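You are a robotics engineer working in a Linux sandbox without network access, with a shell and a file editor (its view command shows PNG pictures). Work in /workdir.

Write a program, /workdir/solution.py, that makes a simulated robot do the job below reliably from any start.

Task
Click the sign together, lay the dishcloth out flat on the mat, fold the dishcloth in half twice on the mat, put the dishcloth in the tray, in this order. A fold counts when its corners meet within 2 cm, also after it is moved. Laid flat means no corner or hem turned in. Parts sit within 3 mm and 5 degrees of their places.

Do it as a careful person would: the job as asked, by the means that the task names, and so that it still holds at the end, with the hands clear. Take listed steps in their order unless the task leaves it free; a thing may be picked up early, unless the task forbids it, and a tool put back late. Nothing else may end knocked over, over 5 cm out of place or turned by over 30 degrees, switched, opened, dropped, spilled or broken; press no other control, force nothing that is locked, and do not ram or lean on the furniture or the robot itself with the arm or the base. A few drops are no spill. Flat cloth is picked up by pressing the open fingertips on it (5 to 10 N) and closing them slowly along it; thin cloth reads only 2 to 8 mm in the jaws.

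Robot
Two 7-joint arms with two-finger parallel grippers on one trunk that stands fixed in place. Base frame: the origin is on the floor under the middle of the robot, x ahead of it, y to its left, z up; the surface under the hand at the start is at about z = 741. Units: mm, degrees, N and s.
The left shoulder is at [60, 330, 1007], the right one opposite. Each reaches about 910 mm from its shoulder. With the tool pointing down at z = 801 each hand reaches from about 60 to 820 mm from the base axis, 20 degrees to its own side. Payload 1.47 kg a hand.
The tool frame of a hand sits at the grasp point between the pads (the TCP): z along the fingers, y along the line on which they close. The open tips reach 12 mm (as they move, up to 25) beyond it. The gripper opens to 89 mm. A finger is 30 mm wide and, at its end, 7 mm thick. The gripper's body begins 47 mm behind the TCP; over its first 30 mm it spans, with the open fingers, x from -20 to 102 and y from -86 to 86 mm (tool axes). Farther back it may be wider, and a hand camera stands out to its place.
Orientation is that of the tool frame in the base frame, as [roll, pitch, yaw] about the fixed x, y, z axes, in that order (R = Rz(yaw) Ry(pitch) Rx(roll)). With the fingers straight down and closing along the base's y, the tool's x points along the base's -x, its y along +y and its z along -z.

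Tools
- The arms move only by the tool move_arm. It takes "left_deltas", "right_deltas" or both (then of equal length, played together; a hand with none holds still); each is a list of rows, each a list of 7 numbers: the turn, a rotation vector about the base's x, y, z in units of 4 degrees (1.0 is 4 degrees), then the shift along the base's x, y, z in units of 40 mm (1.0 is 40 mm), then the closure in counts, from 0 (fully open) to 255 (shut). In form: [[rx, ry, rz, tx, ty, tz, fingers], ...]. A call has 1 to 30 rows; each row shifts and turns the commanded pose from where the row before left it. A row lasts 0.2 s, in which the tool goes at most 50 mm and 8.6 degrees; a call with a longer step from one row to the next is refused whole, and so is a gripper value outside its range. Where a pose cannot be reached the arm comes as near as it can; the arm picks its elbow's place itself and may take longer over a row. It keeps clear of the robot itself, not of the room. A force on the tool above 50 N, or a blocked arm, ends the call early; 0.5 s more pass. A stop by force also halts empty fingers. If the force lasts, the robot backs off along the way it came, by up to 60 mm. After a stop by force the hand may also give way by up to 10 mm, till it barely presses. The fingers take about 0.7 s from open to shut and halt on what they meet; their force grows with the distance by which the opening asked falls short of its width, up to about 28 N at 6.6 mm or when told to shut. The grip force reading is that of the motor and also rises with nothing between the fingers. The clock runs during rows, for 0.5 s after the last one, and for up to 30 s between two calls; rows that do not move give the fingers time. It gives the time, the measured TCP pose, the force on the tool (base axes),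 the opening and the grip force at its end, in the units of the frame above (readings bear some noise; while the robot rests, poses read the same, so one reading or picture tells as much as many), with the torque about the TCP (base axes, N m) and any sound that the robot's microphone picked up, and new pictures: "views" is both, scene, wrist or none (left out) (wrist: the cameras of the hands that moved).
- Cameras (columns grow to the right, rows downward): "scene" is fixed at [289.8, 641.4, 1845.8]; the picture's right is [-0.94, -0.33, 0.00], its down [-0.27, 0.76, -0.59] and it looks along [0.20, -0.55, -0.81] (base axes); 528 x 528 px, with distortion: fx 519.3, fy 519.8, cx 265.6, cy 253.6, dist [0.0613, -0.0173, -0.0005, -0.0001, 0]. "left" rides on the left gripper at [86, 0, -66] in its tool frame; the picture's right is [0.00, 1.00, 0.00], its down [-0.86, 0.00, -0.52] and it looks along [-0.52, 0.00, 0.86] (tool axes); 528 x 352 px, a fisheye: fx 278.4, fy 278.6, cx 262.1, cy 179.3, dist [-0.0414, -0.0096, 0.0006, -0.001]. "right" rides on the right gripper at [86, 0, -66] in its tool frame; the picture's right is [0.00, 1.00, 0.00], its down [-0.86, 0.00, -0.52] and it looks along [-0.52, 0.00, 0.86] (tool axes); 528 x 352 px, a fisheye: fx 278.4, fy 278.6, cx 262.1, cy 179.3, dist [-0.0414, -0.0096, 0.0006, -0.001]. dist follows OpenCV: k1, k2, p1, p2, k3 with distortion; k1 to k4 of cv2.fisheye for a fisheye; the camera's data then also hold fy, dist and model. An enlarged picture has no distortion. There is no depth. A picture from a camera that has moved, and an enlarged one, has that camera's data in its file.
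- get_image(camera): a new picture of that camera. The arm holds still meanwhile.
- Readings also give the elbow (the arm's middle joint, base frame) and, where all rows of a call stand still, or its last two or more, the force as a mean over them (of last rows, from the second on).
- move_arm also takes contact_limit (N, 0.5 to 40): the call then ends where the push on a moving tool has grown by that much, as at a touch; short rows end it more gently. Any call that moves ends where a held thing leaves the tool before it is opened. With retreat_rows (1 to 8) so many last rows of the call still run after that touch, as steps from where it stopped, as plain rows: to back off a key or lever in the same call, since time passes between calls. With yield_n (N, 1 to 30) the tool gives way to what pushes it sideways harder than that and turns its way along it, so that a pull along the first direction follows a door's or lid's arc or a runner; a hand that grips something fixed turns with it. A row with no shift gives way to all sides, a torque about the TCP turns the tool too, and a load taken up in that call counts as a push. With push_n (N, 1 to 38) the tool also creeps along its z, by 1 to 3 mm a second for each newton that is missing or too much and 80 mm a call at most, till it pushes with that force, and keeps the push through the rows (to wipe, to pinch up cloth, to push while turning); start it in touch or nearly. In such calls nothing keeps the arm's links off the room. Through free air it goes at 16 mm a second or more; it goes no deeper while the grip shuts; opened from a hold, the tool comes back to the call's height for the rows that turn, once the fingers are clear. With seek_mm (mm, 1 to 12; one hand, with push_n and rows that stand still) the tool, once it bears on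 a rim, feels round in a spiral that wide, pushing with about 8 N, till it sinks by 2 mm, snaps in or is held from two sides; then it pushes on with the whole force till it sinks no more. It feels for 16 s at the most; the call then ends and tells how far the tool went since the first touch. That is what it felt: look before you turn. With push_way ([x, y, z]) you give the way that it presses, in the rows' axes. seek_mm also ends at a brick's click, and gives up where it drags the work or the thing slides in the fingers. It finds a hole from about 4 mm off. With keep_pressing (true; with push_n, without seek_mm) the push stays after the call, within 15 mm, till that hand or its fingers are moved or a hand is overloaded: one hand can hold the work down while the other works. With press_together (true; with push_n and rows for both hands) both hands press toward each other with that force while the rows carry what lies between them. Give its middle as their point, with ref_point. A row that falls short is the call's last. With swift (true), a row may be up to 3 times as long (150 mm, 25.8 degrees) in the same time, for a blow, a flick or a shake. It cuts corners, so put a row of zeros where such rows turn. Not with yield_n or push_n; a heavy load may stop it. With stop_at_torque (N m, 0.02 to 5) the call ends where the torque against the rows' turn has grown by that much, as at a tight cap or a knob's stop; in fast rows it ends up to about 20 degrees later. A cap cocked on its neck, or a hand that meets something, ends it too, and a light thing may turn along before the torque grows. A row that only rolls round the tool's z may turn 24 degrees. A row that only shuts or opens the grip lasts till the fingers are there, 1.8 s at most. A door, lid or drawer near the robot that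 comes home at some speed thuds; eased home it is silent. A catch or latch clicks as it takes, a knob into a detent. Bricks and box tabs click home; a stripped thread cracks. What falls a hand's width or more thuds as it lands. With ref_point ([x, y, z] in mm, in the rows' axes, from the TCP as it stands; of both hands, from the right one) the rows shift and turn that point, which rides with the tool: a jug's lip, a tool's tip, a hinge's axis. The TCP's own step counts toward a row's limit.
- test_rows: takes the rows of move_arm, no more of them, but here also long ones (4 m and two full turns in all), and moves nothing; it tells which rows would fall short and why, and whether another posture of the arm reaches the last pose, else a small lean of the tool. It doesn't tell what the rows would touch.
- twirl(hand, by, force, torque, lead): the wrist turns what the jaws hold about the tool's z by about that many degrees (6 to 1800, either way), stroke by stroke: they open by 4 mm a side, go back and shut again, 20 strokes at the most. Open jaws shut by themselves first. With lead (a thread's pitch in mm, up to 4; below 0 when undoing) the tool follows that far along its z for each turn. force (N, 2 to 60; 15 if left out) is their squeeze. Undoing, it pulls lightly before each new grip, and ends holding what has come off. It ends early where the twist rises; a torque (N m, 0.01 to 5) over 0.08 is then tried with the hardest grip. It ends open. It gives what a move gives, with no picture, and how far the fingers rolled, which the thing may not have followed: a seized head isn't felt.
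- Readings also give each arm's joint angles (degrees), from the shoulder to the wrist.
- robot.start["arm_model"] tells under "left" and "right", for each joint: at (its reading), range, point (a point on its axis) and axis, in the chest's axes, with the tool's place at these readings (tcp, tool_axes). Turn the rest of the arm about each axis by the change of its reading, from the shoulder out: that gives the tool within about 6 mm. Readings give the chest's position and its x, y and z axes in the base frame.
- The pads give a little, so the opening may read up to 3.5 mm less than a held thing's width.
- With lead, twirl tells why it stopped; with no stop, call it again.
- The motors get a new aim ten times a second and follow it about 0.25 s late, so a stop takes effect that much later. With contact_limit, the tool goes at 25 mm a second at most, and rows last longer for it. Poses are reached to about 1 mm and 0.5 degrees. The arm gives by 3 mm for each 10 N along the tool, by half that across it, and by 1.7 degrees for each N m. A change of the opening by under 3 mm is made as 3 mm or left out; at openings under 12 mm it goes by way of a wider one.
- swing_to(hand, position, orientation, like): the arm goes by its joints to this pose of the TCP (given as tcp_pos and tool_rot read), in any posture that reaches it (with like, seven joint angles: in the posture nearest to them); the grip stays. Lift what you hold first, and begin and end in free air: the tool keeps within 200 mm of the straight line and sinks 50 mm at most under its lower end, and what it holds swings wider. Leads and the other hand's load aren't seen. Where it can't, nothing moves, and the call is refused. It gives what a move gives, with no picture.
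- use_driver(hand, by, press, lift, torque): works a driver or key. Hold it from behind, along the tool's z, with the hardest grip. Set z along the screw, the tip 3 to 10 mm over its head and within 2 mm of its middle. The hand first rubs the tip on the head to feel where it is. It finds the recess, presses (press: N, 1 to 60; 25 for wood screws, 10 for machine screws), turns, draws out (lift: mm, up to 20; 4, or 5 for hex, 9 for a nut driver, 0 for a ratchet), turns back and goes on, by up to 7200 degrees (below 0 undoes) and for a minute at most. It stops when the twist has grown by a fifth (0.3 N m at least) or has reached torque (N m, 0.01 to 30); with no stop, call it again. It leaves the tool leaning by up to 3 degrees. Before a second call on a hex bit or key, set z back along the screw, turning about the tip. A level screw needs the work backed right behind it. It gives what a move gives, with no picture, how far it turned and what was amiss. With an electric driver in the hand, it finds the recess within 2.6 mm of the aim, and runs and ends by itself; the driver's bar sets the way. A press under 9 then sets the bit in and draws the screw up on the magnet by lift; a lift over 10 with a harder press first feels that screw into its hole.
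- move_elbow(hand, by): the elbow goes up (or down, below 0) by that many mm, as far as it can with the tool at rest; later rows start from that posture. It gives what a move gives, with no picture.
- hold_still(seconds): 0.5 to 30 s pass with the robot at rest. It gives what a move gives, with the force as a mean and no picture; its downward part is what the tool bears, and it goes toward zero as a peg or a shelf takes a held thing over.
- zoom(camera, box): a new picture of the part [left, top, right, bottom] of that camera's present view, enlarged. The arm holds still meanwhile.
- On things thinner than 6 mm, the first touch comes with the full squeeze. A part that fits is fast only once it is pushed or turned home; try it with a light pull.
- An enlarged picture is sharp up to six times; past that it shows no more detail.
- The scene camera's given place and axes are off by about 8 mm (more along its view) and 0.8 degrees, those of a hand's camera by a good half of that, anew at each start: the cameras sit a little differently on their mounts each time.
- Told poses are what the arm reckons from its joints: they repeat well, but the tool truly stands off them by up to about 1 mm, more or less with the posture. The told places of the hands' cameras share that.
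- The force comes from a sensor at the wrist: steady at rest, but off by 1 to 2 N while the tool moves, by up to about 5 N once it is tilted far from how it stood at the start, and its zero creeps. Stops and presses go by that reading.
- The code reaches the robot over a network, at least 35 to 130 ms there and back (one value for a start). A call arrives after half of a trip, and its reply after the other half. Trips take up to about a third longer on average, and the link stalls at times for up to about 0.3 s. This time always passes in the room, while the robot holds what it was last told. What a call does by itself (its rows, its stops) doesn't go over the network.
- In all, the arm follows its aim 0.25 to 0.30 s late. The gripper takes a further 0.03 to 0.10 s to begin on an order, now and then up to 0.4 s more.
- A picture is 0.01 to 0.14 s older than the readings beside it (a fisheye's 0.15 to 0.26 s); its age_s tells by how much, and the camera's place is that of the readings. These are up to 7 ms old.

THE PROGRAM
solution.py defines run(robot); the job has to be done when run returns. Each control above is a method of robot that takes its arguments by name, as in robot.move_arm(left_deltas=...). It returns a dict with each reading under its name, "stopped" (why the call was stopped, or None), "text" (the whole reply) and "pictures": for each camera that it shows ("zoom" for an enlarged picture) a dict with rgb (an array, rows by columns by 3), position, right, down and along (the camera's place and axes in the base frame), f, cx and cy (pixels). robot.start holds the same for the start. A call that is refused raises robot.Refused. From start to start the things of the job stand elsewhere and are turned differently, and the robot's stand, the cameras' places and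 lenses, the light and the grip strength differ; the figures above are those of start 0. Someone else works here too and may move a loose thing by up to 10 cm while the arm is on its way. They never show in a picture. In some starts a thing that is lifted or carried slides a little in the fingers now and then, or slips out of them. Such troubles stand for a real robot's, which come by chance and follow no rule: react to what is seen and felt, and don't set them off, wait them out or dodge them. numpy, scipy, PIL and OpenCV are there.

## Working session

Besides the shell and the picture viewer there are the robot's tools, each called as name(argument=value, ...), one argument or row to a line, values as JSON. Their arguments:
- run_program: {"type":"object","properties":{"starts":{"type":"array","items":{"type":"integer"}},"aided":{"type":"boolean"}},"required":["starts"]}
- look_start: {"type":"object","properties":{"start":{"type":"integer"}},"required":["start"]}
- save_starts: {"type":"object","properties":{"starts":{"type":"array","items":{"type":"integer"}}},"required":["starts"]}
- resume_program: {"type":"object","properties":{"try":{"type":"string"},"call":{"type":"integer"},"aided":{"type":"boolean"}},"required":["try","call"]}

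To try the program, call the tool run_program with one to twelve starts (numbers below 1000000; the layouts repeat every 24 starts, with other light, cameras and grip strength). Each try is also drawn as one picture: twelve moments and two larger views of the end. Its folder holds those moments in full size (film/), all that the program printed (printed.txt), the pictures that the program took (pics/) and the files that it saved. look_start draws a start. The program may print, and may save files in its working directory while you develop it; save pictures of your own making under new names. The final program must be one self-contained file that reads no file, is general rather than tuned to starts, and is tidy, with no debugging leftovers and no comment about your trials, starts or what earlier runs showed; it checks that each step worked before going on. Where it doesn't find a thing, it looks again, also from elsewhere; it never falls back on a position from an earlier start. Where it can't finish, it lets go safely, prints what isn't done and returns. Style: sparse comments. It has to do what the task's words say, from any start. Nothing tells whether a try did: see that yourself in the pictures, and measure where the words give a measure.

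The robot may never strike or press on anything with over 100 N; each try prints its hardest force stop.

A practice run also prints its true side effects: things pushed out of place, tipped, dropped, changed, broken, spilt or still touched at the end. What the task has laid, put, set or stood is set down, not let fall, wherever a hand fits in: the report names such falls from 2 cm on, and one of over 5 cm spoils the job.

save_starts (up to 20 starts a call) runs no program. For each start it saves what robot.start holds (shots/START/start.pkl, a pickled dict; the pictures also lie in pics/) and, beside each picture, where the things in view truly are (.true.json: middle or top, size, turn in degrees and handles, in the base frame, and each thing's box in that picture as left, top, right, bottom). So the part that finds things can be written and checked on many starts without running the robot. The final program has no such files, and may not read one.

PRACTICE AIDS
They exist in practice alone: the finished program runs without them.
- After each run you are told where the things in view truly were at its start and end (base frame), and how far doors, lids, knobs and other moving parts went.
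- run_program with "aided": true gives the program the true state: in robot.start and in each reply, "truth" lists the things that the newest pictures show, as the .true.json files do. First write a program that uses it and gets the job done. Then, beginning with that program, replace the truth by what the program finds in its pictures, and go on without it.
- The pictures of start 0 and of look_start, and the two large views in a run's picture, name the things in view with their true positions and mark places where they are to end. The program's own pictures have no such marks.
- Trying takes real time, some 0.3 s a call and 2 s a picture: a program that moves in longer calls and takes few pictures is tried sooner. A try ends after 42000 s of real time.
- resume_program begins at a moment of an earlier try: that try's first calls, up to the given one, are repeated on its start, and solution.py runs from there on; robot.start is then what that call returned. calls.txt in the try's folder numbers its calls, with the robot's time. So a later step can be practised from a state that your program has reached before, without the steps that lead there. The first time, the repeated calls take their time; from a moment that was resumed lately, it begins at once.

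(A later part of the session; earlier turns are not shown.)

run_program(
  starts=[84,85,86,87,88,89,90,91,92,93,94,95],
  aided=true,
)

```text
start 84: the program ran to its end; ended at 806 s after 534 calls; force stops 0; side effects: none; picture: runs/128_start84/film.png
truly, at the start (base frame, mm): card frame middle [670.0, -179.0, 768.0], turned 164.0 degrees; offer card middle [667.0, 197.0, 778.0], turned -78.0 degrees; header clip middle [578.0, 326.0, 755.0], turned 92.0 degrees; sign post middle [657.0, -271.0, 749.0], turned -3.0 degrees; sign post middle [686.0, -101.0, 749.0], turned -130.0 degrees; dishcloth middle [389.0, 295.0, 738.0], its own corners [[229.0, 465.0, 707.0], [228.0, 188.0, 672.0], [565.0, 133.0, 742.0], [595.0, 389.0, 745.0]], 91% lying open; mat top [440.0, -50.0, 741.0], turned -90.0 degrees; show tray top [509.0, -455.0, 744.0], turned -94.0 degrees; sign foot middle [665.0, 50.0, 752.0], turned -90.0 degrees; tray middle [509.0, -455.0, 771.0], turned -94.0 degrees
truly, at the end (base frame, mm): card frame middle [666.0, 49.0, 842.0], turned -90.0 degrees; offer card middle [666.0, 48.0, 860.0], turned -90.0 degrees; header clip middle [733.0, 32.0, 746.0], turned 85.0 degrees; sign post middle [665.0, 18.0, 790.0], turned -130.0 degrees; sign post middle [665.0, 82.0, 790.0], turned -150.0 degrees; dishcloth middle [679.0, 158.0, 761.0], its own corners [[678.0, 331.0, 744.0], [626.0, 287.0, 741.0], [709.0, 5.0, 753.0], [707.0, 121.0, 772.0]], 37% lying open; mat top [440.0, -50.0, 741.0], turned -90.0 degrees; show tray top [509.0, -455.0, 744.0], turned -94.0 degrees; tray middle [509.0, -455.0, 771.0], turned -94.0 degrees
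.6]
#234 press left [-0.09 -0.49 -1.46] left 0
#253 check frame 0.81 -2.2
#253 PLAN card left True
#276   meas m54 foot sup 0.60 [665.4  50.4 752.7] d [0.  0.7 0.1] [ 0.   0.  -0.3]
#278   meas m56 frame sup 0.58 [664.9  50.3 842.2] d [-0.5 -0.   0.2] [ 0.1 -0.2  0.4]
#281 card 0 0 left [ 0.92  0.42 -0.51] [0.2 0.4 1.1]
#294 check card 0.86 -1.8
#294 PLAN clip left True
#314   meas m61 clip sup 0.56 [655.3  43.9 945.3] d [-0.9 -0.1  1.6] [-0.2 -0.1 -0. ]
#314   meas m63 clip sup 0.56 [655.1  43.9 945.4] d [-0.2 -0.1  0.1] [ 0.2 -0.1  0.4]
#316   meas m65 foot sup 0.11 [665.   49.7 752.7] d [0. 0. 0.] [0. 0. 0.]
Trying again: the foot has been moved.
#333   meas m70 clip sup 0.57 [662.2  44.9 942.2] d [ 0.2  0.6 -1.8] [ 1.7 -0.   0.1]
#333   meas m72 clip sup 0.57 [662.   45.  942.2] d [-0.2  0.   0. ] [ 0.1 -0.1  0.5]
#335   meas m74 foot sup 0.57 [665.3  49.9 752.5] d [-0.2 -0.6  0.2] [-0.   0.   0.2]
#341 clip 0 0 left [-4.5  -6.66 11.92] [-10.    0.4   2. ]
#344   pushed [-6.6  -6.56 11.12] [-12.4   1.    3.4]
#347 clip 0 1 left [-6.3  -7.26 11.52] [-12.2   0.4   2.6]
#350   pushed [-6.8  -7.56 11.82] [-13.3   0.9   2.4]
#354 clip 0 -1 left [-4.5  -6.66 11.82] [-12.7   0.8   2.8]
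#357   pushed [-4.9  -6.56 11.32] [-13.5   1.3   3.5]
#361 clip 1.3 0 left [-5.   -5.96 11.72] [-12.8   0.7   2.8]
#364   pushed [-5.2  -5.56 11.22] [-13.4   1.1   3.2]
#368 clip -1.3 0 left [-5.1  -8.76 11.62] [-13.2   0.7   2.2]
#371   pushed [-5.2  -7.76 11.52] [-13.4   1.    3.4]
#374 clip 0 2 left [-7.9  -6.66 11.42] [-13.1   0.6   2.8]
#377   pushed [-9.2  -5.96 10.92] [-13.3   0.7   2.1]
#381 clip 0 -2 left [-3.4  -6.26  9.02] [-13.    0.1   0.9]
#396 press left [ 0.04 -0.4  -3.39] left 0
#406   meas m79 clip sup 0.00 [664.5  48.7 896. ] d [0. 0. 0.] [0. 0. 0.]
#406 check clip 0.0 0.0
#412   meas m81 clip sup 0.00 [666.4  49.5 896. ] d [0. 0. 0.] [0. 0. 0.]
#412 check clip 0.0 0.0
Trying again: the clip is not in its place.
#440  rec m85 clip False [0.19 0.11 0.07] [724.  16. 755.]
#444  rec m88 clip False [0.25 0.22 0.09] [724.  16. 755.]
#450  rec m91 clip False [0.15 0.11 0.09] [724.  16. 755.]
#460 cover m0.10 a0.11 yaw 20 at [358,276] warp 12 err 108
#518  rec m94 clip False [0.22 0.22 0.07] [720.  10. 755.]
#524  rec m97 clip False [0.13 0.1  0.08] [720.  10. 755.]
#530  rec m100 clip False [0.25 0.24 0.08] [720.  10. 755.]
Stopped: the clip was not found.
Not done: clicking the sign together; laying the cloth out; folding the cloth; putting the cloth in the tray.

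start 85: the program ran to its end; ended at 718 s after 469 calls; force stops 0; side effects: none; picture: runs/128_start85/film.png
truly, at the start (base frame, mm): card frame middle [709.0, -202.0, 768.0], turned -128.0 degrees; offer card middle [615.0, 223.0, 778.0], turned -64.0 degrees; header clip middle [547.0, 405.0, 755.0], turned 57.0 degrees; sign post middle [599.0, -66.0, 775.0], turned -109.0 degrees; sign post middle [591.0, -142.0, 749.0], turned -141.0 degrees; dishcloth middle [373.0, 349.0, 742.0], its own corners [[222.0, 549.0, 741.0], [165.0, 282.0, 697.0], [521.0, 160.0, 742.0], [585.0, 426.0, 751.0]], 100% lying open; mat top [390.0, -50.0, 741.0], turned -90.0 degrees; show tray top [501.0, -437.0, 744.0], turned -84.0 degrees; card block middle [613.0, 223.0, 750.0], turned -64.0 degrees; sign foot middle [615.0, 50.0, 752.0], turned -90.0 degrees; tray middle [501.0, -437.0, 771.0], turned -84.0 degrees; leaflet middle [774.0, 87.0, 873.0], turned -91.0 degrees
truly, at the end (base frame, mm): card frame middle [614.0, 49.0, 842.0], turned -90.0 degrees; offer card middle [614.0, 49.0, 860.0], turned -90.0 degrees; header clip middle [614.0, 50.0, 895.0], turned -90.0 degrees; sign post middle [615.0, 18.0, 790.0], turned -117.0 degrees; sign post middle [615.0, 82.0, 790.0], turned 148.0 degrees; dishcloth middle [299.0, 347.0, 729.0], its own corners [[185.0, 546.0, 688.0], [180.0, 278.0, 607.0], [435.0, 158.0, 742.0], [516.0, 424.0, 741.0]], 83% lying open; mat top [390.0, -50.0, 741.0], turned -90.0 degrees; show tray top [501.0, -437.0, 744.0], turned -84.0 degrees; tray middle [501.0, -437.0, 771.0], turned -84.0 degrees
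#110 PLAN post left True
#136 post 0 0 left [ 0.26 -0.38  1.18] [-0.1  0.1  0.2]
#155 press left [ 0.46 -0.64  0.19] left 0
#170 check post 0.89 -0.2
#170 PLAN post right True
#191   meas m28 foot sup 0.62 [614.8  49.5 752.8] d [ 1.7  0.  -0.2] [ 0.   0.  -1.7]
#194 post 0 0 left [ 0.03 -0.5   0.17] [1.3 0.2 0.8]
#211 check post 0.94 -0.5
#211 PLAN frame right True
Trying again: no clear way for the right arm.
#240   meas m36 frame sup 0.64 [614.2  47.7 888.7] d [ 0.4 -0.8 -3.9] [0.2 0.  0. ]
#242   meas m38 foot sup 0.55 [615.1  48.4 752.8] d [ 0.6 -1.4  0.2] [-0.   0.  -0.2]
#245 frame 0 0 left [-0.38  0.11 -1.21] [0.2 0.1 0. ]
#266   meas m40 foot sup 0.56 [613.5  48.8 752.7] d [-1.6  0.4 -0.1] [-0.   0.   0.2]
#266 check frame 0.67 -3.1
#266 PLAN card left True
#294   meas m47 frame sup 0.49 [614.   49.4 843.4] d [-0.7 -0.4  0.7] [ 0.1  0.3 -0.1]
#297 card 0 0 left [ 0.06  0.27 -1.95] [ 0.   0.2 -0.1]
#312 check card 1.0 -2.5
#322 cover m0.85 a0.89 yaw -17 at [-22,398] warp 28 err 28
#359 PLAN clip left True
#384   meas m59 card sup 0.49 [614.5  49.  863.1] d [ 0.3 -0.4 -0. ] [ 0.  -0.1  0. ]
#386 clip 0 0 left [0.75 0.01 4.16] [-0.1  0.2  0.7]
#410   meas m62 clip sup 0.98 [612.8  48.6 894.4] d [ 0.1  1.1 -3.3] [-0.8 -0.1  0.2]
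#410 check clip 0.98 -3.3
#420 open m0.68 a0.70 yaw -17 at [-106,394] warp 5 err 129
#420 slide [(0.2, '[160,-105,24]'), (18.5, '[-21,-111,28]')]
Trying again: swing_to was refused: it found no way there; nothing moved.
#436 open m0.67 a0.69 yaw -16 at [-106,394] warp 4 err 128
#436 slide [(0.2, '[160,-105,24]'), (18.5, '[-21,-111,28]')]
Trying again: swing_to was refused: it found no way there; nothing moved.
#452 open m0.67 a0.69 yaw -16 at [-106,392] warp 3 err 127
#452 slide [(0.2, '[160,-105,24]'), (18.5, '[-21,-111,28]')]
Trying again: swing_to was refused: it found no way there; nothing moved.
Stopped: it failed three times.
Not done: laying the cloth out; folding the cloth; putting the cloth in the tray.

start 86: the program ran to its end; ended at 1037 s after 667 calls; force stops 0; side effects: none; picture: runs/128_start86/film.png
truly, at the start (base frame, mm): card frame middle [751.0, -263.0, 768.0], turned -141.0 degrees; offer card middle [763.0, 161.0, 778.0], turned -71.0 degrees; header clip middle [779.0, 326.0, 755.0], turned -79.0 degrees; sign post middle [690.0, 205.0, 749.0], turned -34.0 degrees; sign post middle [721.0, -60.0, 749.0], turned 54.0 degrees; dishcloth middle [510.0, 308.0, 739.0], its own corners [[378.0, 523.0, 741.0], [322.0, 264.0, 675.0], [637.0, 106.0, 742.0], [741.0, 358.0, 741.0]], 100% lying open; mat top [540.0, -50.0, 741.0], turned -90.0 degrees; show tray top [629.0, -493.0, 744.0], turned -84.0 degrees
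truly, at the end (base frame, mm): card frame middle [765.0, 50.0, 842.0], turned 90.0 degrees; offer card middle [766.0, 50.0, 860.0], turned -90.0 degrees; header clip middle [766.0, 51.0, 895.0], turned -90.0 degrees; sign post middle [765.0, 82.0, 790.0], turned 159.0 degrees; sign post middle [765.0, 18.0, 790.0], turned -162.0 degrees; dishcloth middle [589.0, -483.0, 750.0], its own corners [[646.0, -389.0, 755.0], [623.0, -382.0, 768.0], [622.0, -379.0, 770.0], [620.0, -380.0, 764.0]], 27% lying open; mat top [540.0, -50.0, 741.0], turned -90.0 degrees; show tray top [629.0, -493.0, 744.0], turned -84.0 degrees; tray middle [629.0, -493.0, 771.0], turned -84.0 degrees
#117 PLAN post right False
#133 PLAN post left True
#155 post 0 0 left [ 0.15 -0.56  0.52] [0.1 0.7 2.7]
#171 check post 0.92 -0.8
#177 PLAN post right True
#199 post 0 0 left [0.22 0.45 0.5 ] [-0.5  0.1  1.7]
#215 check post 0.92 -0.7
#215 PLAN frame right False
#238  rec m55 frame False [0.52 0.52 0.19] [540. -88. 769.]
#242  rec m58 frame False [0.57 0.56 0.56] [540. -88. 769.]
#246  rec m61 frame False [0.55 0.55 0.55] [540. -88. 769.]
#256 cover m0.86 a0.89 yaw -24 at [-32,358] warp 6 err 54
#292  rec m64 frame False [0.55 0.55 0.54] [540. -86. 768.]
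#296  rec m67 frame False [0.51 0.39 0.19] [540. -86. 768.]
#300  rec m70 frame False [0.59 0.21 0.59] [540. -86. 768.]
#304  rec m73 frame False [0.57 0.57 0.29] [ 566. -102.  768.]
#308  rec m76 frame False [0.52 0.52 0.51] [ 566. -102.  768.]
#312  rec m79 frame False [0.41 0.33 0.3 ] [ 566. -102.  768.]
#316  rec m82 frame False [0.54 0.54 0.41] [514. -70. 768.]
#320  rec m85 frame False [0.57 0.57 0.57] [514. -70. 768.]
#324 PLAN frame left True
#348 frame 0 0 left [-0.45  0.15  0.52] [0.6 0.3 1.6]
#372 press left [-0.09  0.44 -1.34] left 30
#388 check frame 0.96 -0.9
#388 PLAN card left True
#415 card 0 0 left [ 0.21 -0.82  0.27] [-0.3  0.1  3.6]
#430 check card 1.0 -3.3
#430 PLAN clip left True
#456 clip 0 0 left [0.21 0.45 7.45] [-0.1  0.3  1.4]
#481 press left [ 0.74 -0.45  0.97] left 30
#499   meas m111 foot sup 0.61 [765.   49.1 751.9] d [-0.9 -1.3  0. ] [ 0.  -0.   0.1]
#499 check clip 0.74 0.7
#508 open m0.65 a0.67 yaw -22 at [-118,356] warp 4 err 150
#508 slide [(0.4, '[160,-105,24]'), (19.3, '[-1,-111,28]')]
#530 open m0.85 a0.91 yaw 77 at [0,20] warp 16 err 11
#530 slide [(0.1, '[160,-105,24]'), (0.7, '[-155,-105,24]')]
#551 open m0.83 a0.91 yaw 88 at [4,6] warp 12 err 50
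#551 square (2, 3) [[-2,-2],[18,9],[-4,23],[-5,-4]]
#571 open m0.91 a0.95 yaw 90 at [2,10] warp 6 err 3
#577 place [-30,0,0]
#604 strip m0.92 a0.98 yaw 90 B-T left,right [2,-5] [4,-5]
#611 scoop 8.1 6.5
#637 quarter m0.93 a0.99 yaw 96 [[4,-5,-2],[2,1,1],[4,-2,10]] SPREAD 12
#645 scoop 4.0 3.7
#646 s [[2,-5,-2],[2,1,1],[-4,-10,11]] y203
#650 b [[1,-5,-1],[1,-1,3],[-14,-11,3]] y-204
#665 tray m0.92 a1.00 yaw 107 [[2,0,-6],[0,-3,-2],[-20,-17,-15]] SPREAD 30
Done.

start 87: the program ran to its end; ended at 730 s after 453 calls; force stops 0; side effects: none; picture: runs/128_start87/film.png
truly, at the start (base frame, mm): card frame middle [660.0, -177.0, 768.0], turned -77.0 degrees; offer card middle [705.0, 235.0, 778.0], turned -63.0 degrees; header clip middle [572.0, 276.0, 756.0], turned 88.0 degrees; sign post middle [616.0, 240.0, 749.0], turned 106.0 degrees; sign post middle [681.0, -8.0, 749.0], turned -111.0 degrees; dishcloth middle [481.0, 402.0, 741.0], its own corners [[234.0, 454.0, 741.0], [347.0, 196.0, 742.0], [717.0, 353.0, 741.0], [604.0, 610.0, 741.0]], 100% lying open; mat top [440.0, 0.0, 741.0], turned -90.0 degrees; show tray top [496.0, -448.0, 744.0], turned -103.0 degrees; card block middle [703.0, 235.0, 750.0], turned -63.0 degrees; sign foot middle [665.0, 100.0, 752.0], turned -90.0 degrees
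truly, at the end (base frame, mm): card frame middle [665.0, 101.0, 842.0], turned -90.0 degrees; offer card middle [665.0, 100.0, 860.0], turned -90.0 degrees; header clip middle [666.0, 100.0, 895.0], turned 90.0 degrees; sign post middle [665.0, 68.0, 790.0], turned 159.0 degrees; sign post middle [665.0, 132.0, 790.0], turned 154.0 degrees; dishcloth middle [470.0, -430.0, 750.0], its own corners [[531.0, -340.0, 770.0], [533.0, -341.0, 767.0], [530.0, -337.0, 770.0], [533.0, -342.0, 763.0]], 26% lying open; mat top [440.0, 0.0, 741.0], turned -90.0 degrees; show tray top [496.0, -448.0, 744.0], turned -103.0 degrees; tray middle [496.0, -448.0, 771.0], turned -103.0 degrees
#105 PLAN post left True
#126 post 0 0 left [ 0.05 -0.75  9.16] [-0.2 -0.1 -0.3]
#133   pushed [-1.35 -0.35  1.66] [-0.6 -1.2  3.2]
#145 check post 0.96 -0.9
#145 PLAN post left True
#165   meas m36 post sup 0.83 [664.8  68.5 835. ] d [ 0.6  0.4 -4.2] [-0.3  0.4  0. ]
#170 post 0 0 left [0.24 0.49 1.05] [0.6 1.1 0.5]
#182 check post 0.87 -0.7
#182 PLAN frame left True
#201   meas m43 frame sup 0.79 [665.4 100.9 887.4] d [ 0.1  1.4 -4.1] [-0.5  0.1  0. ]
#206 frame 0 0 left [0.46 0.33 9.25] [ 0.4  0.1 -0.4]
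#214   pushed [-0.14  0.53  0.15] [ 0.9 -0.4  0.8]
#234 check frame 0.74 -3.0
#234 PLAN card left True
#258   meas m54 frame sup 0.61 [664.9 100.6 841.7] d [-0.2  0.1 -0. ] [0.1 0.1 0. ]
#260 card 0 0 left [ 0.38 -0.17 -1.45] [ 0.5 -0.5  0.2]
#273 check card 0.99 -2.9
#273 PLAN clip left True
#299 clip 0 0 left [ 1.28 -0.59  6.68] [ 0.3 -0.5  0.5]
#321 check clip 0.99 0.2
#331 open m0.91 a0.93 yaw 22 at [42,400] warp 5 err 5
#331 slide [(0.4, '[160,-105,24]'), (0.8, '[-155,-105,24]')]
#351 open m0.95 a0.98 yaw 88 at [2,4] warp 5 err 3
#357 place [30,0,0]
#384 strip m0.95 a1.00 yaw 88 B-T left,right [1,-5] [3,-7]
#396 scoop 6.1 5.8
#422 quarter m0.95 a1.00 yaw 90 [[2,-5,-1],[-4,3,2],[0,2,10]] SPREAD 13
#430 scoop 3.8 3.8
#431 s [[1,-5,-1],[-4,1,2],[-3,-2,10]] y225
#435 b [[2,-5,-1],[-4,-3,1],[-2,-4,6]] y-209
#450 tray m0.91 a0.97 yaw 90 [[-3,-5,-7],[-3,-4,-3],[-1,-3,0]] SPREAD 9
Done.

start 88: the program ran to its end; ended at 729 s after 514 calls; force stops 0; side effects: none; picture: runs/128_start88/film.png
truly, at the start (base frame, mm): card frame middle [685.0, -271.0, 768.0], turned 109.0 degrees; offer card middle [735.0, 154.0, 778.0], turned -93.0 degrees; header clip middle [654.0, 177.0, 755.0], turned -109.0 degrees; sign post middle [696.0, -180.0, 749.0], turned 25.0 degrees; sign post middle [771.0, -290.0, 749.0], turned -121.0 degrees; dishcloth middle [474.0, 249.0, 742.0], its own corners [[279.0, 408.0, 740.0], [264.0, 128.0, 729.0], [661.0, 114.0, 754.0], [680.0, 375.0, 741.0]], 100% lying open; mat top [490.0, -100.0, 741.0], turned -90.0 degrees; show tray top [609.0, -524.0, 744.0], turned -99.0 degrees; tray middle [609.0, -524.0, 771.0], turned -99.0 degrees; card block middle [734.0, 154.0, 750.0], turned -93.0 degrees; sign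 foot middle [715.0, 0.0, 752.0], turned -90.0 degrees
truly, at the end (base frame, mm): card frame middle [715.0, -1.0, 842.0], turned -90.0 degrees; offer card middle [714.0, 0.0, 860.0], turned -90.0 degrees; header clip middle [678.0, 170.0, 746.0], turned -110.0 degrees; sign post middle [715.0, -32.0, 790.0], turned -21.0 degrees; sign post middle [715.0, 32.0, 790.0], turned -78.0 degrees; dishcloth middle [402.0, 249.0, 728.0], its own corners [[285.0, 406.0, 649.0], [284.0, 127.0, 632.0], [578.0, 99.0, 742.0], [594.0, 378.0, 741.0]], 82% lying open; mat top [490.0, -100.0, 741.0], turned -90.0 degrees; show tray top [609.0, -524.0, 744.0], turned -99.0 degrees; tray middle [609.0, -524.0, 771.0], turned -99.0 degrees
  -0.  -0.5]
#147 post 0 0 left [-0.49  0.84  8.14] [ 0.2 -0.1  0.1]
#155   pushed [-0.49  0.24  0.64] [ 0.7 -0.1  1. ]
#170 check post 0.97 -0.8
#170 PLAN post right False
#193 PLAN post right True
Trying again: the post was not gripped.
#207 PLAN post right True
#229 post 0 0 left [0.44 0.54 9.08] [-0.3  0.1  0. ]
#237   pushed [-0.86  0.84  1.68] [0.4 1.  1.4]
#251 check post 0.91 -0.4
#251 PLAN frame right True
#273   meas m76 frame sup 0.56 [715.7  -2.7 888. ] d [-0.1 -3.  -4.6] [ 1.6 -0.1  0.1]
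#273   meas m78 frame sup 0.55 [715.6  -2.7 888.1] d [-0.1 -0.   0. ] [ 0.1 -0.2  0.1]
#277 frame 0 0 left [-0.06  0.14 -0.73] [0.1 0.3 0.3]
#300 press left [ 0.7  -0.23 -0.49] right 15
#320 check frame 0.71 -2.2
#320 PLAN card left True
#341   meas m87 foot sup 0.62 [714.6  -0.7 752.8] d [-1.2 -0.4  0.2] [ 0.   0.  -0.9]
#346 card 0 0 left [-0.28 -0.42 -0.63] [-0.3  0.3  1.6]
#357 check card 0.96 -2.3
#369 cover m0.87 a0.90 yaw -4 at [-10,348] warp 13 err 12
#406 PLAN clip left True
Trying again: the left hand did not arrive: stopped in row 3 (left hand): the held thing left the tool; the commanded pose is now the measured one.
Trying again: the clip slipped out of the fingers.
#442 PLAN clip left True
#446   meas m100 clip sup 0.33 [667.9 169.3 754.8] d [0. 0. 0.] [0. 0. 0.]
Trying again: the clip has been moved.
#451 PLAN clip left True
#455   meas m104 clip sup 0.36 [670.4 172.4 754.8] d [ 1.1 -1.3 -0. ] [0.  0.  1.4]
Trying again: the clip has been moved.
#460 PLAN clip left True
#464   meas m108 clip sup 0.33 [667.8 169.4 754.8] d [0. 0. 0.] [0. 0. 0.]
Trying again: the clip has been moved.
#469 PLAN clip left True
#473   meas m112 clip sup 0.34 [667.8 169.1 754.8] d [0. 0. 0.] [0. 0. 0.]
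Trying again: the clip has been moved.
#478 PLAN clip left True
#482   meas m116 clip sup 0.36 [670.  171.9 754.8] d [ 2.1  2.6 -0. ] [0.  0.  0.9]
Trying again: the clip has been moved.
#488 PLAN clip left True
#492   meas m120 clip sup 0.36 [669.9 172.2 754.8] d [ 2.   2.8 -0. ] [0.  0.  1.1]
Trying again: the clip has been moved.
#497 PLAN clip left True
#501   meas m124 clip sup 0.36 [670.1 172.2 754.8] d [ 2.2  2.8 -0. ] [0.  0.  1.2]
Trying again: the clip has been moved.
#506 PLAN clip left True
#510   meas m128 clip sup 0.36 [670.2 172.2 754.8] d [ 2.3  2.5 -0. ] [0.  0.  1.1]
Trying again: the clip has been moved.
Stopped: the clip could not be fitted.
Not done: clicking the sign together; laying the cloth out; folding the cloth; putting the cloth in the tray.

start 89: the program ran to its end; ended at 931 s after 600 calls; force stops 0; side effects: none; picture: runs/128_start89/film.png
truly, at the start (base frame, mm): card frame middle [640.0, -146.0, 769.0], turned -168.0 degrees; offer card middle [687.0, 216.0, 778.0], turned -70.0 degrees; header clip middle [716.0, 326.0, 755.0], turned -90.0 degrees; sign post middle [650.0, -49.0, 749.0], turned 162.0 degrees; sign post middle [723.0, -103.0, 749.0], turned -98.0 degrees; dishcloth middle [384.0, 328.0, 736.0], its own corners [[230.0, 485.0, 689.0], [228.0, 206.0, 674.0], [569.0, 178.0, 742.0], [584.0, 459.0, 741.0]], 92% lying open; mat top [440.0, 0.0, 741.0], turned -90.0 degrees; show tray top [495.0, -425.0, 744.0], turned -99.0 degrees; tray middle [495.0, -425.0, 771.0], turned -99.0 degrees; card block middle [686.0, 216.0, 750.0], turned -70.0 degrees; sign foot middle [665.0, 100.0, 752.0], turned -90.0 degrees; leaflet middle [860.0, 113.0, 873.0], turned -88.0 degrees; stock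 carton middle [870.0, -520.0, 795.0], turned -90.0 degrees
truly, at the end (base frame, mm): card frame middle [665.0, 100.0, 842.0], turned -90.0 degrees; offer card middle [665.0, 99.0, 860.0], turned -90.0 degrees; header clip middle [666.0, 98.0, 895.0], turned -90.0 degrees; sign post middle [665.0, 68.0, 790.0], turned 5.0 degrees; sign post middle [665.0, 132.0, 790.0], turned -163.0 degrees; dishcloth middle [459.0, -406.0, 750.0], its own corners [[517.0, -316.0, 767.0], [513.0, -315.0, 769.0], [515.0, -313.0, 769.0], [517.0, -313.0, 765.0]], 27% lying open; mat top [440.0, 0.0, 741.0], turned -90.0 degrees; show tray top [495.0, -425.0, 744.0], turned -99.0 degrees; tray middle [495.0, -425.0, 771.0], turned -99.0 degrees
#105 PLAN post right True
#127 post 0 0 left [0.32 0.39 7.52] [ 0.3 -0.1  0. ]
#132   pushed [-0.78 -0.61 -1.08] [ 0.2  0.  -0.1]
#146 press left [ 0.25  0.6  -3.18] left 0
#154   meas m34 post sup 0.11 [664.2 133.5 789.7] d [0. 0. 0.] [0. 0. 0.]
#154 check post 0.11 0.0
#161   meas m36 post sup 0.09 [665.3 132.3 789.7] d [0. 0. 0.] [0. 0. 0.]
#161 check post 0.09 0.0
Trying again: the post is not in its place.
#161 PLAN post right True
Trying again: the right arm was stopped: stopped (right hand): the held thing left the tool; the commanded pose is now the measured one.
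Trying again: the post slipped out of the fingers.
#207 PLAN post right True
#226   meas m55 post sup 0.90 [666.8 132.8 835.9] d [ 1.3  1.  -3.6] [-0.4  0.7  0. ]
#230 post 0 0 left [ 0.5  -0.48  6.47] [ 0.3 -0.5 -0.4]
#235   pushed [-0.5  -1.68 -0.63] [ 0.2 -0.1  0.7]
#253 check post 0.96 -1.1
#253 PLAN post right True
#260   meas m61 post sup 0.06 [614.3 107.2 749.2] d [0. 0. 0.] [0. 0. 0.]
Trying again: the post has been moved.
#266 PLAN post left True
#287 post 0 0 left [ 0.21 -0.49  0.51] [-1.8  1.1  1. ]
#299 check post 0.92 -0.7
#299 PLAN frame right True
#320   meas m78 frame sup 0.55 [663.7 103.3 891.4] d [-0.7  1.4 -0.3] [-1.4  0.   0.3]
#320   meas m80 frame sup 0.56 [663.7 103.3 891.4] d [ 0.  0. -0.] [0.1 0.  0.1]
#325 frame 0 0 left [-0.53  0.44  9.2 ] [ 0.  -0.2 -0.7]
#334   pushed [-1.13  0.14  0.5 ] [ 0.7  0.1 -0.8]
#359 press left [ 0.02  0.61 -1.68] left 0
#378 check frame 0.8 -0.8
#378 PLAN card left True
#405 card 0 0 left [ 0.23 -0.37 -1.35] [-0.2  0.4  0.7]
#418 check card 0.86 -2.2
#418 PLAN clip left True
#445 clip 0 0 left [ 0.1  -0.2   5.43] [-0.5 -0.9  0.1]
#467 check clip 1.0 0.0
#477 open m0.77 a0.79 yaw -3 at [-60,324] warp 5 err 56
#477 slide [(3.1, '[160,-60,24]'), (6.2, '[-75,-105,24]')]
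#497 open m0.93 a0.97 yaw 88 at [-4,4] warp 6 err 4
#503 place [30,0,0]
#530 strip m0.94 a1.00 yaw 88 B-T left,right [-1,-5] [5,-7]
#542 scoop 5.9 5.6
#568 quarter m0.95 a0.99 yaw 90 [[0,-6,-2],[-1,3,2],[5,1,10]] SPREAD 15
#576 scoop 4.0 3.7
#577 s [[-1,-6,-2],[-2,2,1],[1,-2,8]] y224
#581 b [[-1,-5,-2],[1,-4,1],[0,-9,3]] y-189
#596 tray m0.91 a0.96 yaw 95 [[-2,0,-4],[2,-2,0],[-2,-3,-2]] SPREAD 6
Done.

start 90: the program ran to its end; ended at 743 s after 481 calls; force stops 0; side effects: none; picture: runs/128_start90/film.png
truly, at the start (base frame, mm): card frame middle [701.0, 25.0, 768.0], turned 112.0 degrees; offer card middle [765.0, 292.0, 778.0], turned -102.0 degrees; header clip middle [727.0, 407.0, 755.0], turned -135.0 degrees; sign post middle [688.0, 313.0, 749.0], turned -3.0 degrees; sign post middle [674.0, -82.0, 750.0], turned 31.0 degrees; dishcloth middle [455.0, 448.0, 739.0], its own corners [[269.0, 574.0, 696.0], [268.0, 294.0, 726.0], [664.0, 328.0, 741.0], [637.0, 608.0, 741.0]], 100% lying open; mat top [490.0, 50.0, 741.0], turned -90.0 degrees; show tray top [561.0, -386.0, 744.0], turned -88.0 degrees; sign foot middle [715.0, 150.0, 752.0], turned -90.0 degrees; card block middle [763.0, 292.0, 750.0], turned -102.0 degrees
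truly, at the end (base frame, mm): card frame middle [715.0, 152.0, 842.0], turned 88.0 degrees; offer card middle [715.0, 153.0, 860.0], turned 88.0 degrees; header clip middle [714.0, 153.0, 895.0], turned 89.0 degrees; sign post middle [715.0, 119.0, 790.0], turned -50.0 degrees; sign post middle [717.0, 183.0, 790.0], turned 162.0 degrees; dishcloth middle [523.0, -373.0, 750.0], its own corners [[576.0, -276.0, 764.0], [572.0, -274.0, 766.0], [567.0, -272.0, 768.0], [569.0, -273.0, 763.0]], 26% lying open; mat top [490.0, 50.0, 741.0], turned -90.0 degrees; show tray top [561.0, -386.0, 744.0], turned -88.0 degrees; tray middle [561.0, -386.0, 771.0], turned -88.0 degrees
#111 PLAN post left True
#135 post 0 0 left [ 0.29 -0.25 12.02] [ 0.6 -0.1  0.9]
#139   pushed [ 0.49 -0.35 12.22] [ 1.2 -0.5  1.3]
#142 post 0 1 left [-0.91 -0.85 12.12] [ 0.3 -0.8  0.4]
#147   pushed [ 0.29 -2.65 11.12] [-0.3  0.2  0.9]
#150 post 0 -1 left [ 0.79 -0.35 11.12] [ 0.6 -0.4  0. ]
#158   pushed [-0.91 -0.75  2.62] [ 0.5 -0.3  1.9]
#172   meas m33 foot sup 0.50 [718.4 151.4 752.6] d [ 3.1 -1.1  0.2] [-0.  -0.  -0.3]
#172 check post 0.96 -0.5
#172 PLAN post left True
#195 post 0 0 left [0.02 0.85 8.87] [ 2.   0.7 -0.8]
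#202   pushed [0.02 1.05 2.07] [0.7 0.2 1.6]
#216 check post 0.88 -0.6
#216 PLAN frame left True
#236   meas m43 frame sup 0.61 [716.2 151.1 891.5] d [-0.2  0.8 -0.5] [ 0.2  0.  -0. ]
#241 frame 0 0 left [ 0.39 -0.22 -0.65] [ 0.2 -0.2  1.1]
#262   meas m47 foot sup 0.60 [716.9 150.3 752.9] d [ 1.2 -2.1  0.3] [-0.  -0.   0.1]
#262 check frame 0.82 -0.3
#262 PLAN card left True
#285   meas m54 frame sup 0.57 [715.8 152.5 842.1] d [-0.  -0.  -0.1] [ 0.1  0.2 -0.1]
#287 card 0 0 left [-0.51  0.21 -1.6 ] [ 0.8 -0.4  0.2]
#301 check card 0.83 -2.7
#301 PLAN clip left True
#326 clip 0 0 left [0.01 0.25 6.66] [0.1 0.  1.5]
#350   meas m65 foot sup 0.61 [717.  149.8 752.7] d [ 1. -3. -0.] [-0.  -0.   0.2]
#350 check clip 0.86 -0.4
#359 open m0.83 a0.85 yaw 6 at [-38,396] warp 5 err 28
#359 slide [(0.1, '[160,-105,24]'), (11.3, '[-121,-111,28]')]
#380 open m0.94 a0.97 yaw 87 at [-4,4] warp 5 err 6
#386 place [-7,0,0]
#414 strip m0.94 a1.00 yaw 87 B-T left,right [-2,-6] [5,-8]
#425 scoop 7.6 6.4
#451 quarter m0.96 a1.00 yaw 90 [[-2,-7,0],[-3,-4,2],[3,-5,14]] SPREAD 15
#459 scoop 3.6 3.6
#460 s [[-2,-7,0],[-3,-4,2],[-1,-8,14]] y231
#464 b [[-3,-7,0],[-3,-4,2],[-3,-7,13]] y-196
#479 tray m0.91 a0.96 yaw 100 [[-2,-1,-5],[-5,-3,-2],[-8,-6,-4]] SPREAD 11
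Done.

start 91: the program ran to its end; ended at 789 s after 517 calls; force stops 0; side effects: none; picture: runs/128_start91/film.png
truly, at the start (base frame, mm): card frame middle [669.0, -75.0, 768.0], turned -85.0 degrees; offer card middle [709.0, 313.0, 778.0], turned -87.0 degrees; header clip middle [718.0, 443.0, 755.0], turned -23.0 degrees; sign post middle [704.0, 47.0, 749.0], turned 46.0 degrees; sign post middle [780.0, -97.0, 749.0], turned -25.0 degrees; dishcloth middle [473.0, 459.0, 740.0], its own corners [[259.0, 562.0, 708.0], [298.0, 286.0, 741.0], [694.0, 361.0, 741.0], [638.0, 637.0, 741.0]], 100% lying open; mat top [490.0, 50.0, 741.0], turned -90.0 degrees; show tray top [551.0, -321.0, 744.0], turned -99.0 degrees; tray middle [551.0, -321.0, 771.0], turned -99.0 degrees
truly, at the end (base frame, mm): card frame middle [715.0, 150.0, 842.0], turned -91.0 degrees; offer card middle [716.0, 150.0, 860.0], turned -91.0 degrees; header clip middle [716.0, 151.0, 895.0], turned -90.0 degrees; sign post middle [715.0, 182.0, 790.0], turned -175.0 degrees; sign post middle [715.0, 118.0, 790.0], turned -139.0 degrees; dishcloth middle [519.0, -305.0, 750.0], its own corners [[580.0, -219.0, 757.0], [569.0, -215.0, 762.0], [562.0, -202.0, 778.0], [566.0, -205.0, 773.0]], 28% lying open; mat top [490.0, 50.0, 741.0], turned -90.0 degrees; show tray top [551.0, -321.0, 744.0], turned -99.0 degrees; tray middle [551.0, -321.0, 771.0], turned -99.0 degrees
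#115 PLAN post left True
#140 post 0 0 left [ 0.49 -0.24  8.11] [ 0.2 -0.2 -0.2]
#147   pushed [-0.01 -0.24  1.31] [ 0.4 -0.7  1.6]
#160 check post 0.9 -0.5
#160 PLAN post right False
#186 PLAN post right True
#207 post 0 0 left [0.2  0.35 7.59] [ 0.  -0.3 -1.2]
#215   pushed [-1.   -0.45  0.79] [1.1 0.9 0.1]
#232 check post 0.94 -0.6
#232 PLAN frame left True
#256 frame 0 0 left [0.18 0.17 0.11] [-0.6  0.2  2. ]
#277 check frame 0.84 0.8
#277 PLAN card left True
#300   meas m63 frame sup 0.59 [715.  150.7 842.5] d [-0.1  0.  -0.1] [ 0.2  0.1 -0.9]
#303 card 0 0 left [ 0.34 -0.43 -1.48] [ 0.  -0.1  0.5]
#317 check card 0.82 -1.7
#317 PLAN clip left True
#341 clip 0 0 left [ 0.44 -0.28  7.24] [-0.1 -0.2  0.9]
#364 press left [ 0.46 -0.71 -0.67] left 0
#383 check clip 0.82 0.1
#392 open m0.88 a0.90 yaw 11 at [-18,410] warp 7 err 9
#392 slide [(0.1, '[160,-105,24]'), (4.6, '[-155,-105,24]')]
#412 open m0.94 a0.97 yaw 88 at [0,16] warp 4 err 4
#418 place [-7,55,0]
#448 strip m0.93 a0.98 yaw 88 B-T left,right [-1,-8] [5,-10]
#459 scoop 6.5 6.1
#485 quarter m0.97 a1.02 yaw 92 [[-1,-7,-1],[-2,-17,3],[0,-14,10]] SPREAD 18
#495 scoop 6.5 4.2
#496 s [[-1,-7,-1],[-3,-22,3],[-9,-27,9]] y236
#500 b [[-2,-7,-1],[-5,-25,3],[-18,-32,1]] y-134
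#515 tray m0.94 a1.02 yaw 100 [[-3,-4,-5],[-5,-14,-16],[-15,-20,-21]] SPREAD 32
Done.

start 92: the program ran to its end; ended at 321 s after 200 calls; force stops 0; side effects: none; picture: runs/128_start92/film.png
truly, at the start (base frame, mm): card frame middle [681.0, -186.0, 768.0], turned -6.0 degrees; offer card middle [641.0, 204.0, 778.0], turned -94.0 degrees; header clip middle [622.0, 384.0, 755.0], turned 91.0 degrees; sign post middle [790.0, -135.0, 749.0], turned 11.0 degrees; sign post middle [662.0, -80.0, 749.0], turned 113.0 degrees; dishcloth middle [410.0, 331.0, 740.0], its own corners [[216.0, 466.0, 708.0], [216.0, 185.0, 727.0], [615.0, 202.0, 741.0], [599.0, 483.0, 741.0]], 100% lying open; mat top [440.0, -50.0, 741.0], turned -90.0 degrees; show tray top [522.0, -482.0, 744.0], turned -93.0 degrees; sign foot middle [665.0, 50.0, 752.0], turned -90.0 degrees; card block middle [639.0, 204.0, 750.0], turned -94.0 degrees
truly, at the end (base frame, mm): card frame middle [681.0, -186.0, 768.0], turned -6.0 degrees; offer card middle [641.0, 204.0, 778.0], turned -94.0 degrees; header clip middle [622.0, 384.0, 755.0], turned 91.0 degrees; sign post middle [790.0, -135.0, 749.0], turned 11.0 degrees; sign post middle [664.0, 82.0, 790.0], turned -151.0 degrees; dishcloth middle [410.0, 331.0, 740.0], its own corners [[216.0, 466.0, 708.0], [216.0, 185.0, 727.0], [615.0, 202.0, 741.0], [599.0, 483.0, 741.0]], 100% lying open; mat top [440.0, -50.0, 741.0], turned -90.0 degrees; show tray top [522.0, -482.0, 744.0], turned -93.0 degrees; tray middle [522.0, -482.0, 771.0], turned -93.0 degrees
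Looking again: the tray is not in sight.
Looking again: the tray is not in sight.
#150 PLAN post right True
#168   meas m29 post sup 0.81 [662.3  80.6 838. ] d [-3.  -1.8 -1.5] [ 0.5 -0.4  0. ]
#170   meas m31 foot sup 0.80 [661.6  51.5 752.6] d [-3.6  0.9  0.1] [-0.  -0.  -1.1]
#173 post 0 0 left [ 0.77 -0.43  7.96] [ 0.4 -0.2 -0.3]
#178   pushed [-0.33 -1.13  0.16] [-0.1 -0.3  0. ]
#198   meas m33 foot sup 0.61 [659.   49.3 752.2] d [-2.6 -2.2 -0.4] [ 0.  -0.   0.4]
#198 check post 0.86 -0.3
Trying again: no hand can take the post.
Trying again: no hand can take the post.
Trying again: no hand can take the post.
Trying again: no hand can take the post.
Trying again: no hand can take the post.
Trying again: no hand can take the post.
Trying again: no hand can take the post.
Trying again: no hand can take the post.
Trying again: no hand can take the post.
Trying again: no hand can take the post.
Stopped: the post could not be fitted.
Not done: clicking the sign together; laying the cloth out; folding the cloth; putting the cloth in the tray.

start 93: the program ran to its end; ended at 344 s after 215 calls; force stops 0; side effects: none; picture: runs/128_start93/film.png
truly, at the start (base frame, mm): card frame middle [787.0, -276.0, 768.0], turned 92.0 degrees; offer card middle [685.0, 183.0, 778.0], turned -116.0 degrees; header clip middle [790.0, 311.0, 755.0], turned -82.0 degrees; sign post middle [626.0, -139.0, 749.0], turned 47.0 degrees; sign post middle [629.0, -279.0, 749.0], turned -42.0 degrees; dishcloth middle [414.0, 388.0, 740.0], its own corners [[208.0, 456.0, 683.0], [266.0, 192.0, 741.0], [646.0, 324.0, 741.0], [550.0, 588.0, 741.0]], 100% lying open; mat top [440.0, -50.0, 741.0], turned -90.0 degrees; show tray top [554.0, -489.0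, 744.0], turned -91.0 degrees; tray middle [554.0, -489.0, 771.0], turned -91.0 degrees; sign foot middle [665.0, 50.0, 752.0], turned -90.0 degrees
truly, at the end (base frame, mm): card frame middle [787.0, -276.0, 768.0], turned 92.0 degrees; offer card middle [685.0, 183.0, 778.0], turned -116.0 degrees; header clip middle [790.0, 311.0, 755.0], turned -82.0 degrees; sign post middle [732.0, -127.0, 749.0], turned -174.0 degrees; sign post middle [665.0, 82.0, 790.0], turned -139.0 degrees; dishcloth middle [414.0, 388.0, 740.0], its own corners [[208.0, 456.0, 683.0], [266.0, 192.0, 741.0], [646.0, 324.0, 741.0], [550.0, 588.0, 741.0]], 100% lying open; mat top [440.0, -50.0, 741.0], turned -90.0 degrees; show tray top [554.0, -489.0, 744.0], turned -91.0 degrees; tray middle [554.0, -489.0, 771.0], turned -91.0 degrees
#104 PLAN post right False
#118 PLAN post right True
Trying again: the right hand did not arrive: stopped in row 3 (right hand): the held thing left the tool; the commanded pose is now the measured one.
Trying again: the post slipped out of the fingers.
#133 PLAN post right True
Trying again: the right hand did not arrive: stopped in row 1 (right hand): the held thing left the tool; the commanded pose is now the measured one.
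Trying again: the post slipped out of the fingers.
#174 PLAN post right True
#195 post 0 0 left [-0.22  0.32  0.5 ] [-1.7  1.4  1.3]
#213 check post 0.9 -0.6
Trying again: no hand can take the post.
Trying again: no hand can take the post.
Trying again: no hand can take the post.
Trying again: no hand can take the post.
Trying again: no hand can take the post.
Trying again: no hand can take the post.
Trying again: no hand can take the post.
Trying again: no hand can take the post.
Trying again: no hand can take the post.
Trying again: no hand can take the post.
Stopped: the post could not be fitted.
Not done: clicking the sign together; laying the cloth out; folding the cloth; putting the cloth in the tray.

start 94: the program ran to its end; ended at 797 s after 497 calls; force stops 0; side effects: none; picture: runs/128_start94/film.png
truly, at the start (base frame, mm): card frame middle [702.0, -204.0, 768.0], turned -170.0 degrees; offer card middle [639.0, 302.0, 778.0], turned -62.0 degrees; header clip middle [679.0, 409.0, 755.0], turned 107.0 degrees; sign post middle [761.0, -99.0, 749.0], turned -139.0 degrees; sign post middle [645.0, -81.0, 749.0], turned -127.0 degrees; dishcloth middle [405.0, 338.0, 739.0], its own corners [[227.0, 515.0, 731.0], [223.0, 237.0, 686.0], [576.0, 168.0, 742.0], [620.0, 446.0, 741.0]], 100% lying open; mat top [440.0, 0.0, 741.0], turned -90.0 degrees; show tray top [540.0, -423.0, 744.0], turned -98.0 degrees; card block middle [637.0, 301.0, 750.0], turned -62.0 degrees; tray middle [540.0, -423.0, 771.0], turned -98.0 degrees; sign foot middle [665.0, 100.0, 752.0], turned -90.0 degrees
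truly, at the end (base frame, mm): card frame middle [665.0, 100.0, 842.0], turned -89.0 degrees; offer card middle [665.0, 100.0, 860.0], turned -89.0 degrees; header clip middle [666.0, 100.0, 895.0], turned 91.0 degrees; sign post middle [665.0, 132.0, 790.0], turned -150.0 degrees; sign post middle [665.0, 68.0, 790.0], turned 18.0 degrees; dishcloth middle [509.0, -404.0, 750.0], its own corners [[559.0, -313.0, 770.0], [558.0, -312.0, 769.0], [560.0, -308.0, 773.0], [562.0, -309.0, 768.0]], 27% lying open; mat top [440.0, 0.0, 741.0], turned -90.0 degrees; show tray top [540.0, -423.0, 744.0], turned -98.0 degrees; tray middle [540.0, -423.0, 771.0], turned -98.0 degrees
#107 PLAN post right True
#111   meas m28 post sup 0.00 [645.2 -81.8 749.2] d [0. 0. 0.] [0. 0. 0.]
Trying again: the post has been moved.
#111 PLAN post right True
#133 post 0 0 left [ 0.35 -0.    0.19] [1.8 0.4 3.5]
#151 check post 0.89 -1.0
#158 PLAN post left True
#181   meas m47 foot sup 0.61 [665.   99.1 752.8] d [ 1.5 -0.1  0. ] [-0.   0.  -1.1]
#184 post 0 0 left [ 0.37 -0.17  0.44] [-0.4 -0.4  1.4]
#198 check post 0.88 -0.6
#198 PLAN frame right True
#219   meas m52 frame sup 0.52 [662.3 100.1 890. ] d [-0.4  1.  -1.4] [-0.5  0.1  0.3]
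#219   meas m54 frame sup 0.55 [662.4 100.1 890. ] d [ 0. -0.  0.] [0.1 0.2 0.4]
#224 frame 0 0 left [0.39 0.26 8.69] [-1.   0.6  0.8]
#230   pushed [-0.31 -0.04 -0.61] [1.9 2.4 1.4]
#255 press left [ 0.05 -0.16 -1.3 ] left 0
#274   meas m58 foot sup 0.61 [663.7  98.9 752.2] d [-0.7  0.2  0. ] [-0.   0.   1.1]
#274 check frame 0.69 -2.5
#274 PLAN card left True
#297   meas m63 foot sup 0.55 [664.   99.  752.5] d [0.4 0.  0.3] [ 0.  -0.  -0.1]
#299   meas m65 frame sup 0.44 [663.6  98.8 842.1] d [-0.4 -0.1  0.3] [ 0.2  0.1 -0.3]
#302 card 0 0 left [ 0.16  0.19 -0.79] [-0.1  0.3  1.8]
#315   meas m67 foot sup 0.62 [663.3  98.7 752.6] d [-0.8 -0.3  0.1] [-0.  -0.   0.3]
#315 check card 1.0 -2.0
#315 PLAN clip left True
#342 clip 0 0 left [0.06 0.24 6.65] [-0.6 -0.2  0.9]
#364 check clip 0.88 -0.5
#374 open m0.84 a0.86 yaw -10 at [-38,334] warp 7 err 40
#374 slide [(0.4, '[160,-105,24]'), (4.9, '[-95,-105,24]')]
#394 open m0.94 a0.97 yaw 88 at [-2,2] warp 5 err 4
#400 place [30,0,0]
#427 strip m0.94 a1.00 yaw 88 B-T left,right [-1,-6] [5,-6]
#438 scoop 8.6 6.2
#464 quarter m0.96 a1.00 yaw 90 [[0,-6,-1],[1,-1,2],[6,-1,12]] SPREAD 15
#474 scoop 5.5 3.9
#475 s [[0,-6,-1],[1,0,2],[3,-4,13]] y222
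#479 b [[0,-6,-1],[2,-7,2],[3,-9,10]] y-182
#494 tray m0.91 a0.96 yaw 98 [[-2,-1,-5],[3,-4,-4],[2,-5,-3]] SPREAD 6
Done.

start 95: the program ran to its end; ended at 631 s after 412 calls; force stops 0; side effects: none; picture: runs/128_start95/film.png
truly, at the start (base frame, mm): card frame middle [769.0, -265.0, 768.0], turned -172.0 degrees; offer card middle [757.0, 193.0, 778.0], turned -61.0 degrees; header clip middle [639.0, 404.0, 755.0], turned -21.0 degrees; sign post middle [698.0, -104.0, 749.0], turned 169.0 degrees; sign post middle [768.0, 85.0, 749.0], turned 62.0 degrees; dishcloth middle [460.0, 263.0, 740.0], its own corners [[267.0, 393.0, 703.0], [269.0, 113.0, 731.0], [666.0, 141.0, 741.0], [633.0, 399.0, 772.0]], 100% lying open; mat top [490.0, -50.0, 741.0], turned -90.0 degrees; show tray top [537.0, -486.0, 744.0], turned -103.0 degrees; tray middle [537.0, -486.0, 771.0], turned -103.0 degrees; card block middle [756.0, 192.0, 750.0], turned -61.0 degrees; sign foot middle [715.0, 50.0, 752.0], turned -90.0 degrees
truly, at the end (base frame, mm): card frame middle [715.0, 50.0, 842.0], turned -90.0 degrees; offer card middle [716.0, 51.0, 860.0], turned -90.0 degrees; header clip middle [716.0, 40.0, 895.0], turned -90.0 degrees; sign post middle [715.0, 82.0, 790.0], turned -150.0 degrees; sign post middle [715.0, 18.0, 790.0], turned -124.0 degrees; dishcloth middle [661.0, 180.0, 753.0], its own corners [[806.0, 333.0, 741.0], [527.0, 370.0, 741.0], [768.0, 139.0, 754.0], [671.0, 9.0, 789.0]], 60% lying open; mat top [490.0, -50.0, 741.0], turned -90.0 degrees; show tray top [537.0, -486.0, 744.0], turned -103.0 degrees; tray middle [537.0, -486.0, 771.0], turned -103.0 degrees
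#103 PLAN post right True
#126   meas m31 foot sup 0.56 [715.5  50.1 752.4] d [ 0.4  0.3 -0.1] [ 0.   0.  -0.7]
#128 post 0 0 left [0.39 0.16 0.19] [ 1.2 -1.2  2.4]
#140 check post 0.85 -0.7
#140 PLAN post left False
#166 PLAN post right True
#189 post 0 0 left [-0.04  0.22  0.63] [ 0.8 -0.9  1.8]
#200 check post 0.92 -0.4
#200 PLAN frame right True
#226 frame 0 0 left [ 0.44 -0.34 -0.6 ] [-0.4  0.5 -0.2]
#251 press left [ 0.25 -0.35 -1.3 ] left 15
#271   meas m56 foot sup 0.59 [715.3  50.9 752.4] d [-0.3  0.2  0.1] [ 0.   0.  -0.1]
#271 check frame 0.77 -1.9
#271 PLAN card left True
#298 card 0 0 left [0.62 0.37 0.03] [-1.5  0.   0.5]
#311 check card 1.0 -2.5
#311 PLAN clip left True
Trying again: the left arm was stopped: stopped (left hand): the held thing left the tool; the commanded pose is now the measured one.
#339   meas m71 clip sup 0.73 [706.7  37.9 942.8] d [-0.6 -3.5 -0.5] [ 2.9 -0.1  0. ]
#341   meas m73 foot sup 0.43 [717.   48.7 752.8] d [ 1.9 -1.   0.2] [ 0.  -0.   0.1]
#343   meas m75 card sup 0.16 [717.3  49.  861.1] d [0. 0. 0.] [0. 0. 0.]
#347 clip 0 0 left [ -8.01 -10.24   7.28] [-19.7  -0.1   0.9]
#362 press left [0.24 0.12 4.51] left 15
#382   meas m77 foot sup 0.35 [715.9  48.9 752.8] d [-1.2  0.2 -0. ] [0.  0.  1.2]
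#382   meas m78 clip sup 0.59 [716.4  49.6 893.4] d [-0.  -0.  -2.5] [ 2.1  0.  -0.2]
#382 check clip 0.59 -2.5
#391 open m0.34 a0.40 yaw 25 at [272,302] warp 3 err 161
Trying again: the hands cannot reach the cloth.
#401 open m0.35 a0.45 yaw 20 at [280,280] warp 18 err 144
Trying again: the hands cannot reach the cloth.
#410 open m0.35 a0.45 yaw 20 at [280,280] warp 18 err 144
Trying again: the hands cannot reach the cloth.
Stopped: it failed three times.
Not done: laying the cloth out; folding the cloth; putting the cloth in the tray.
```

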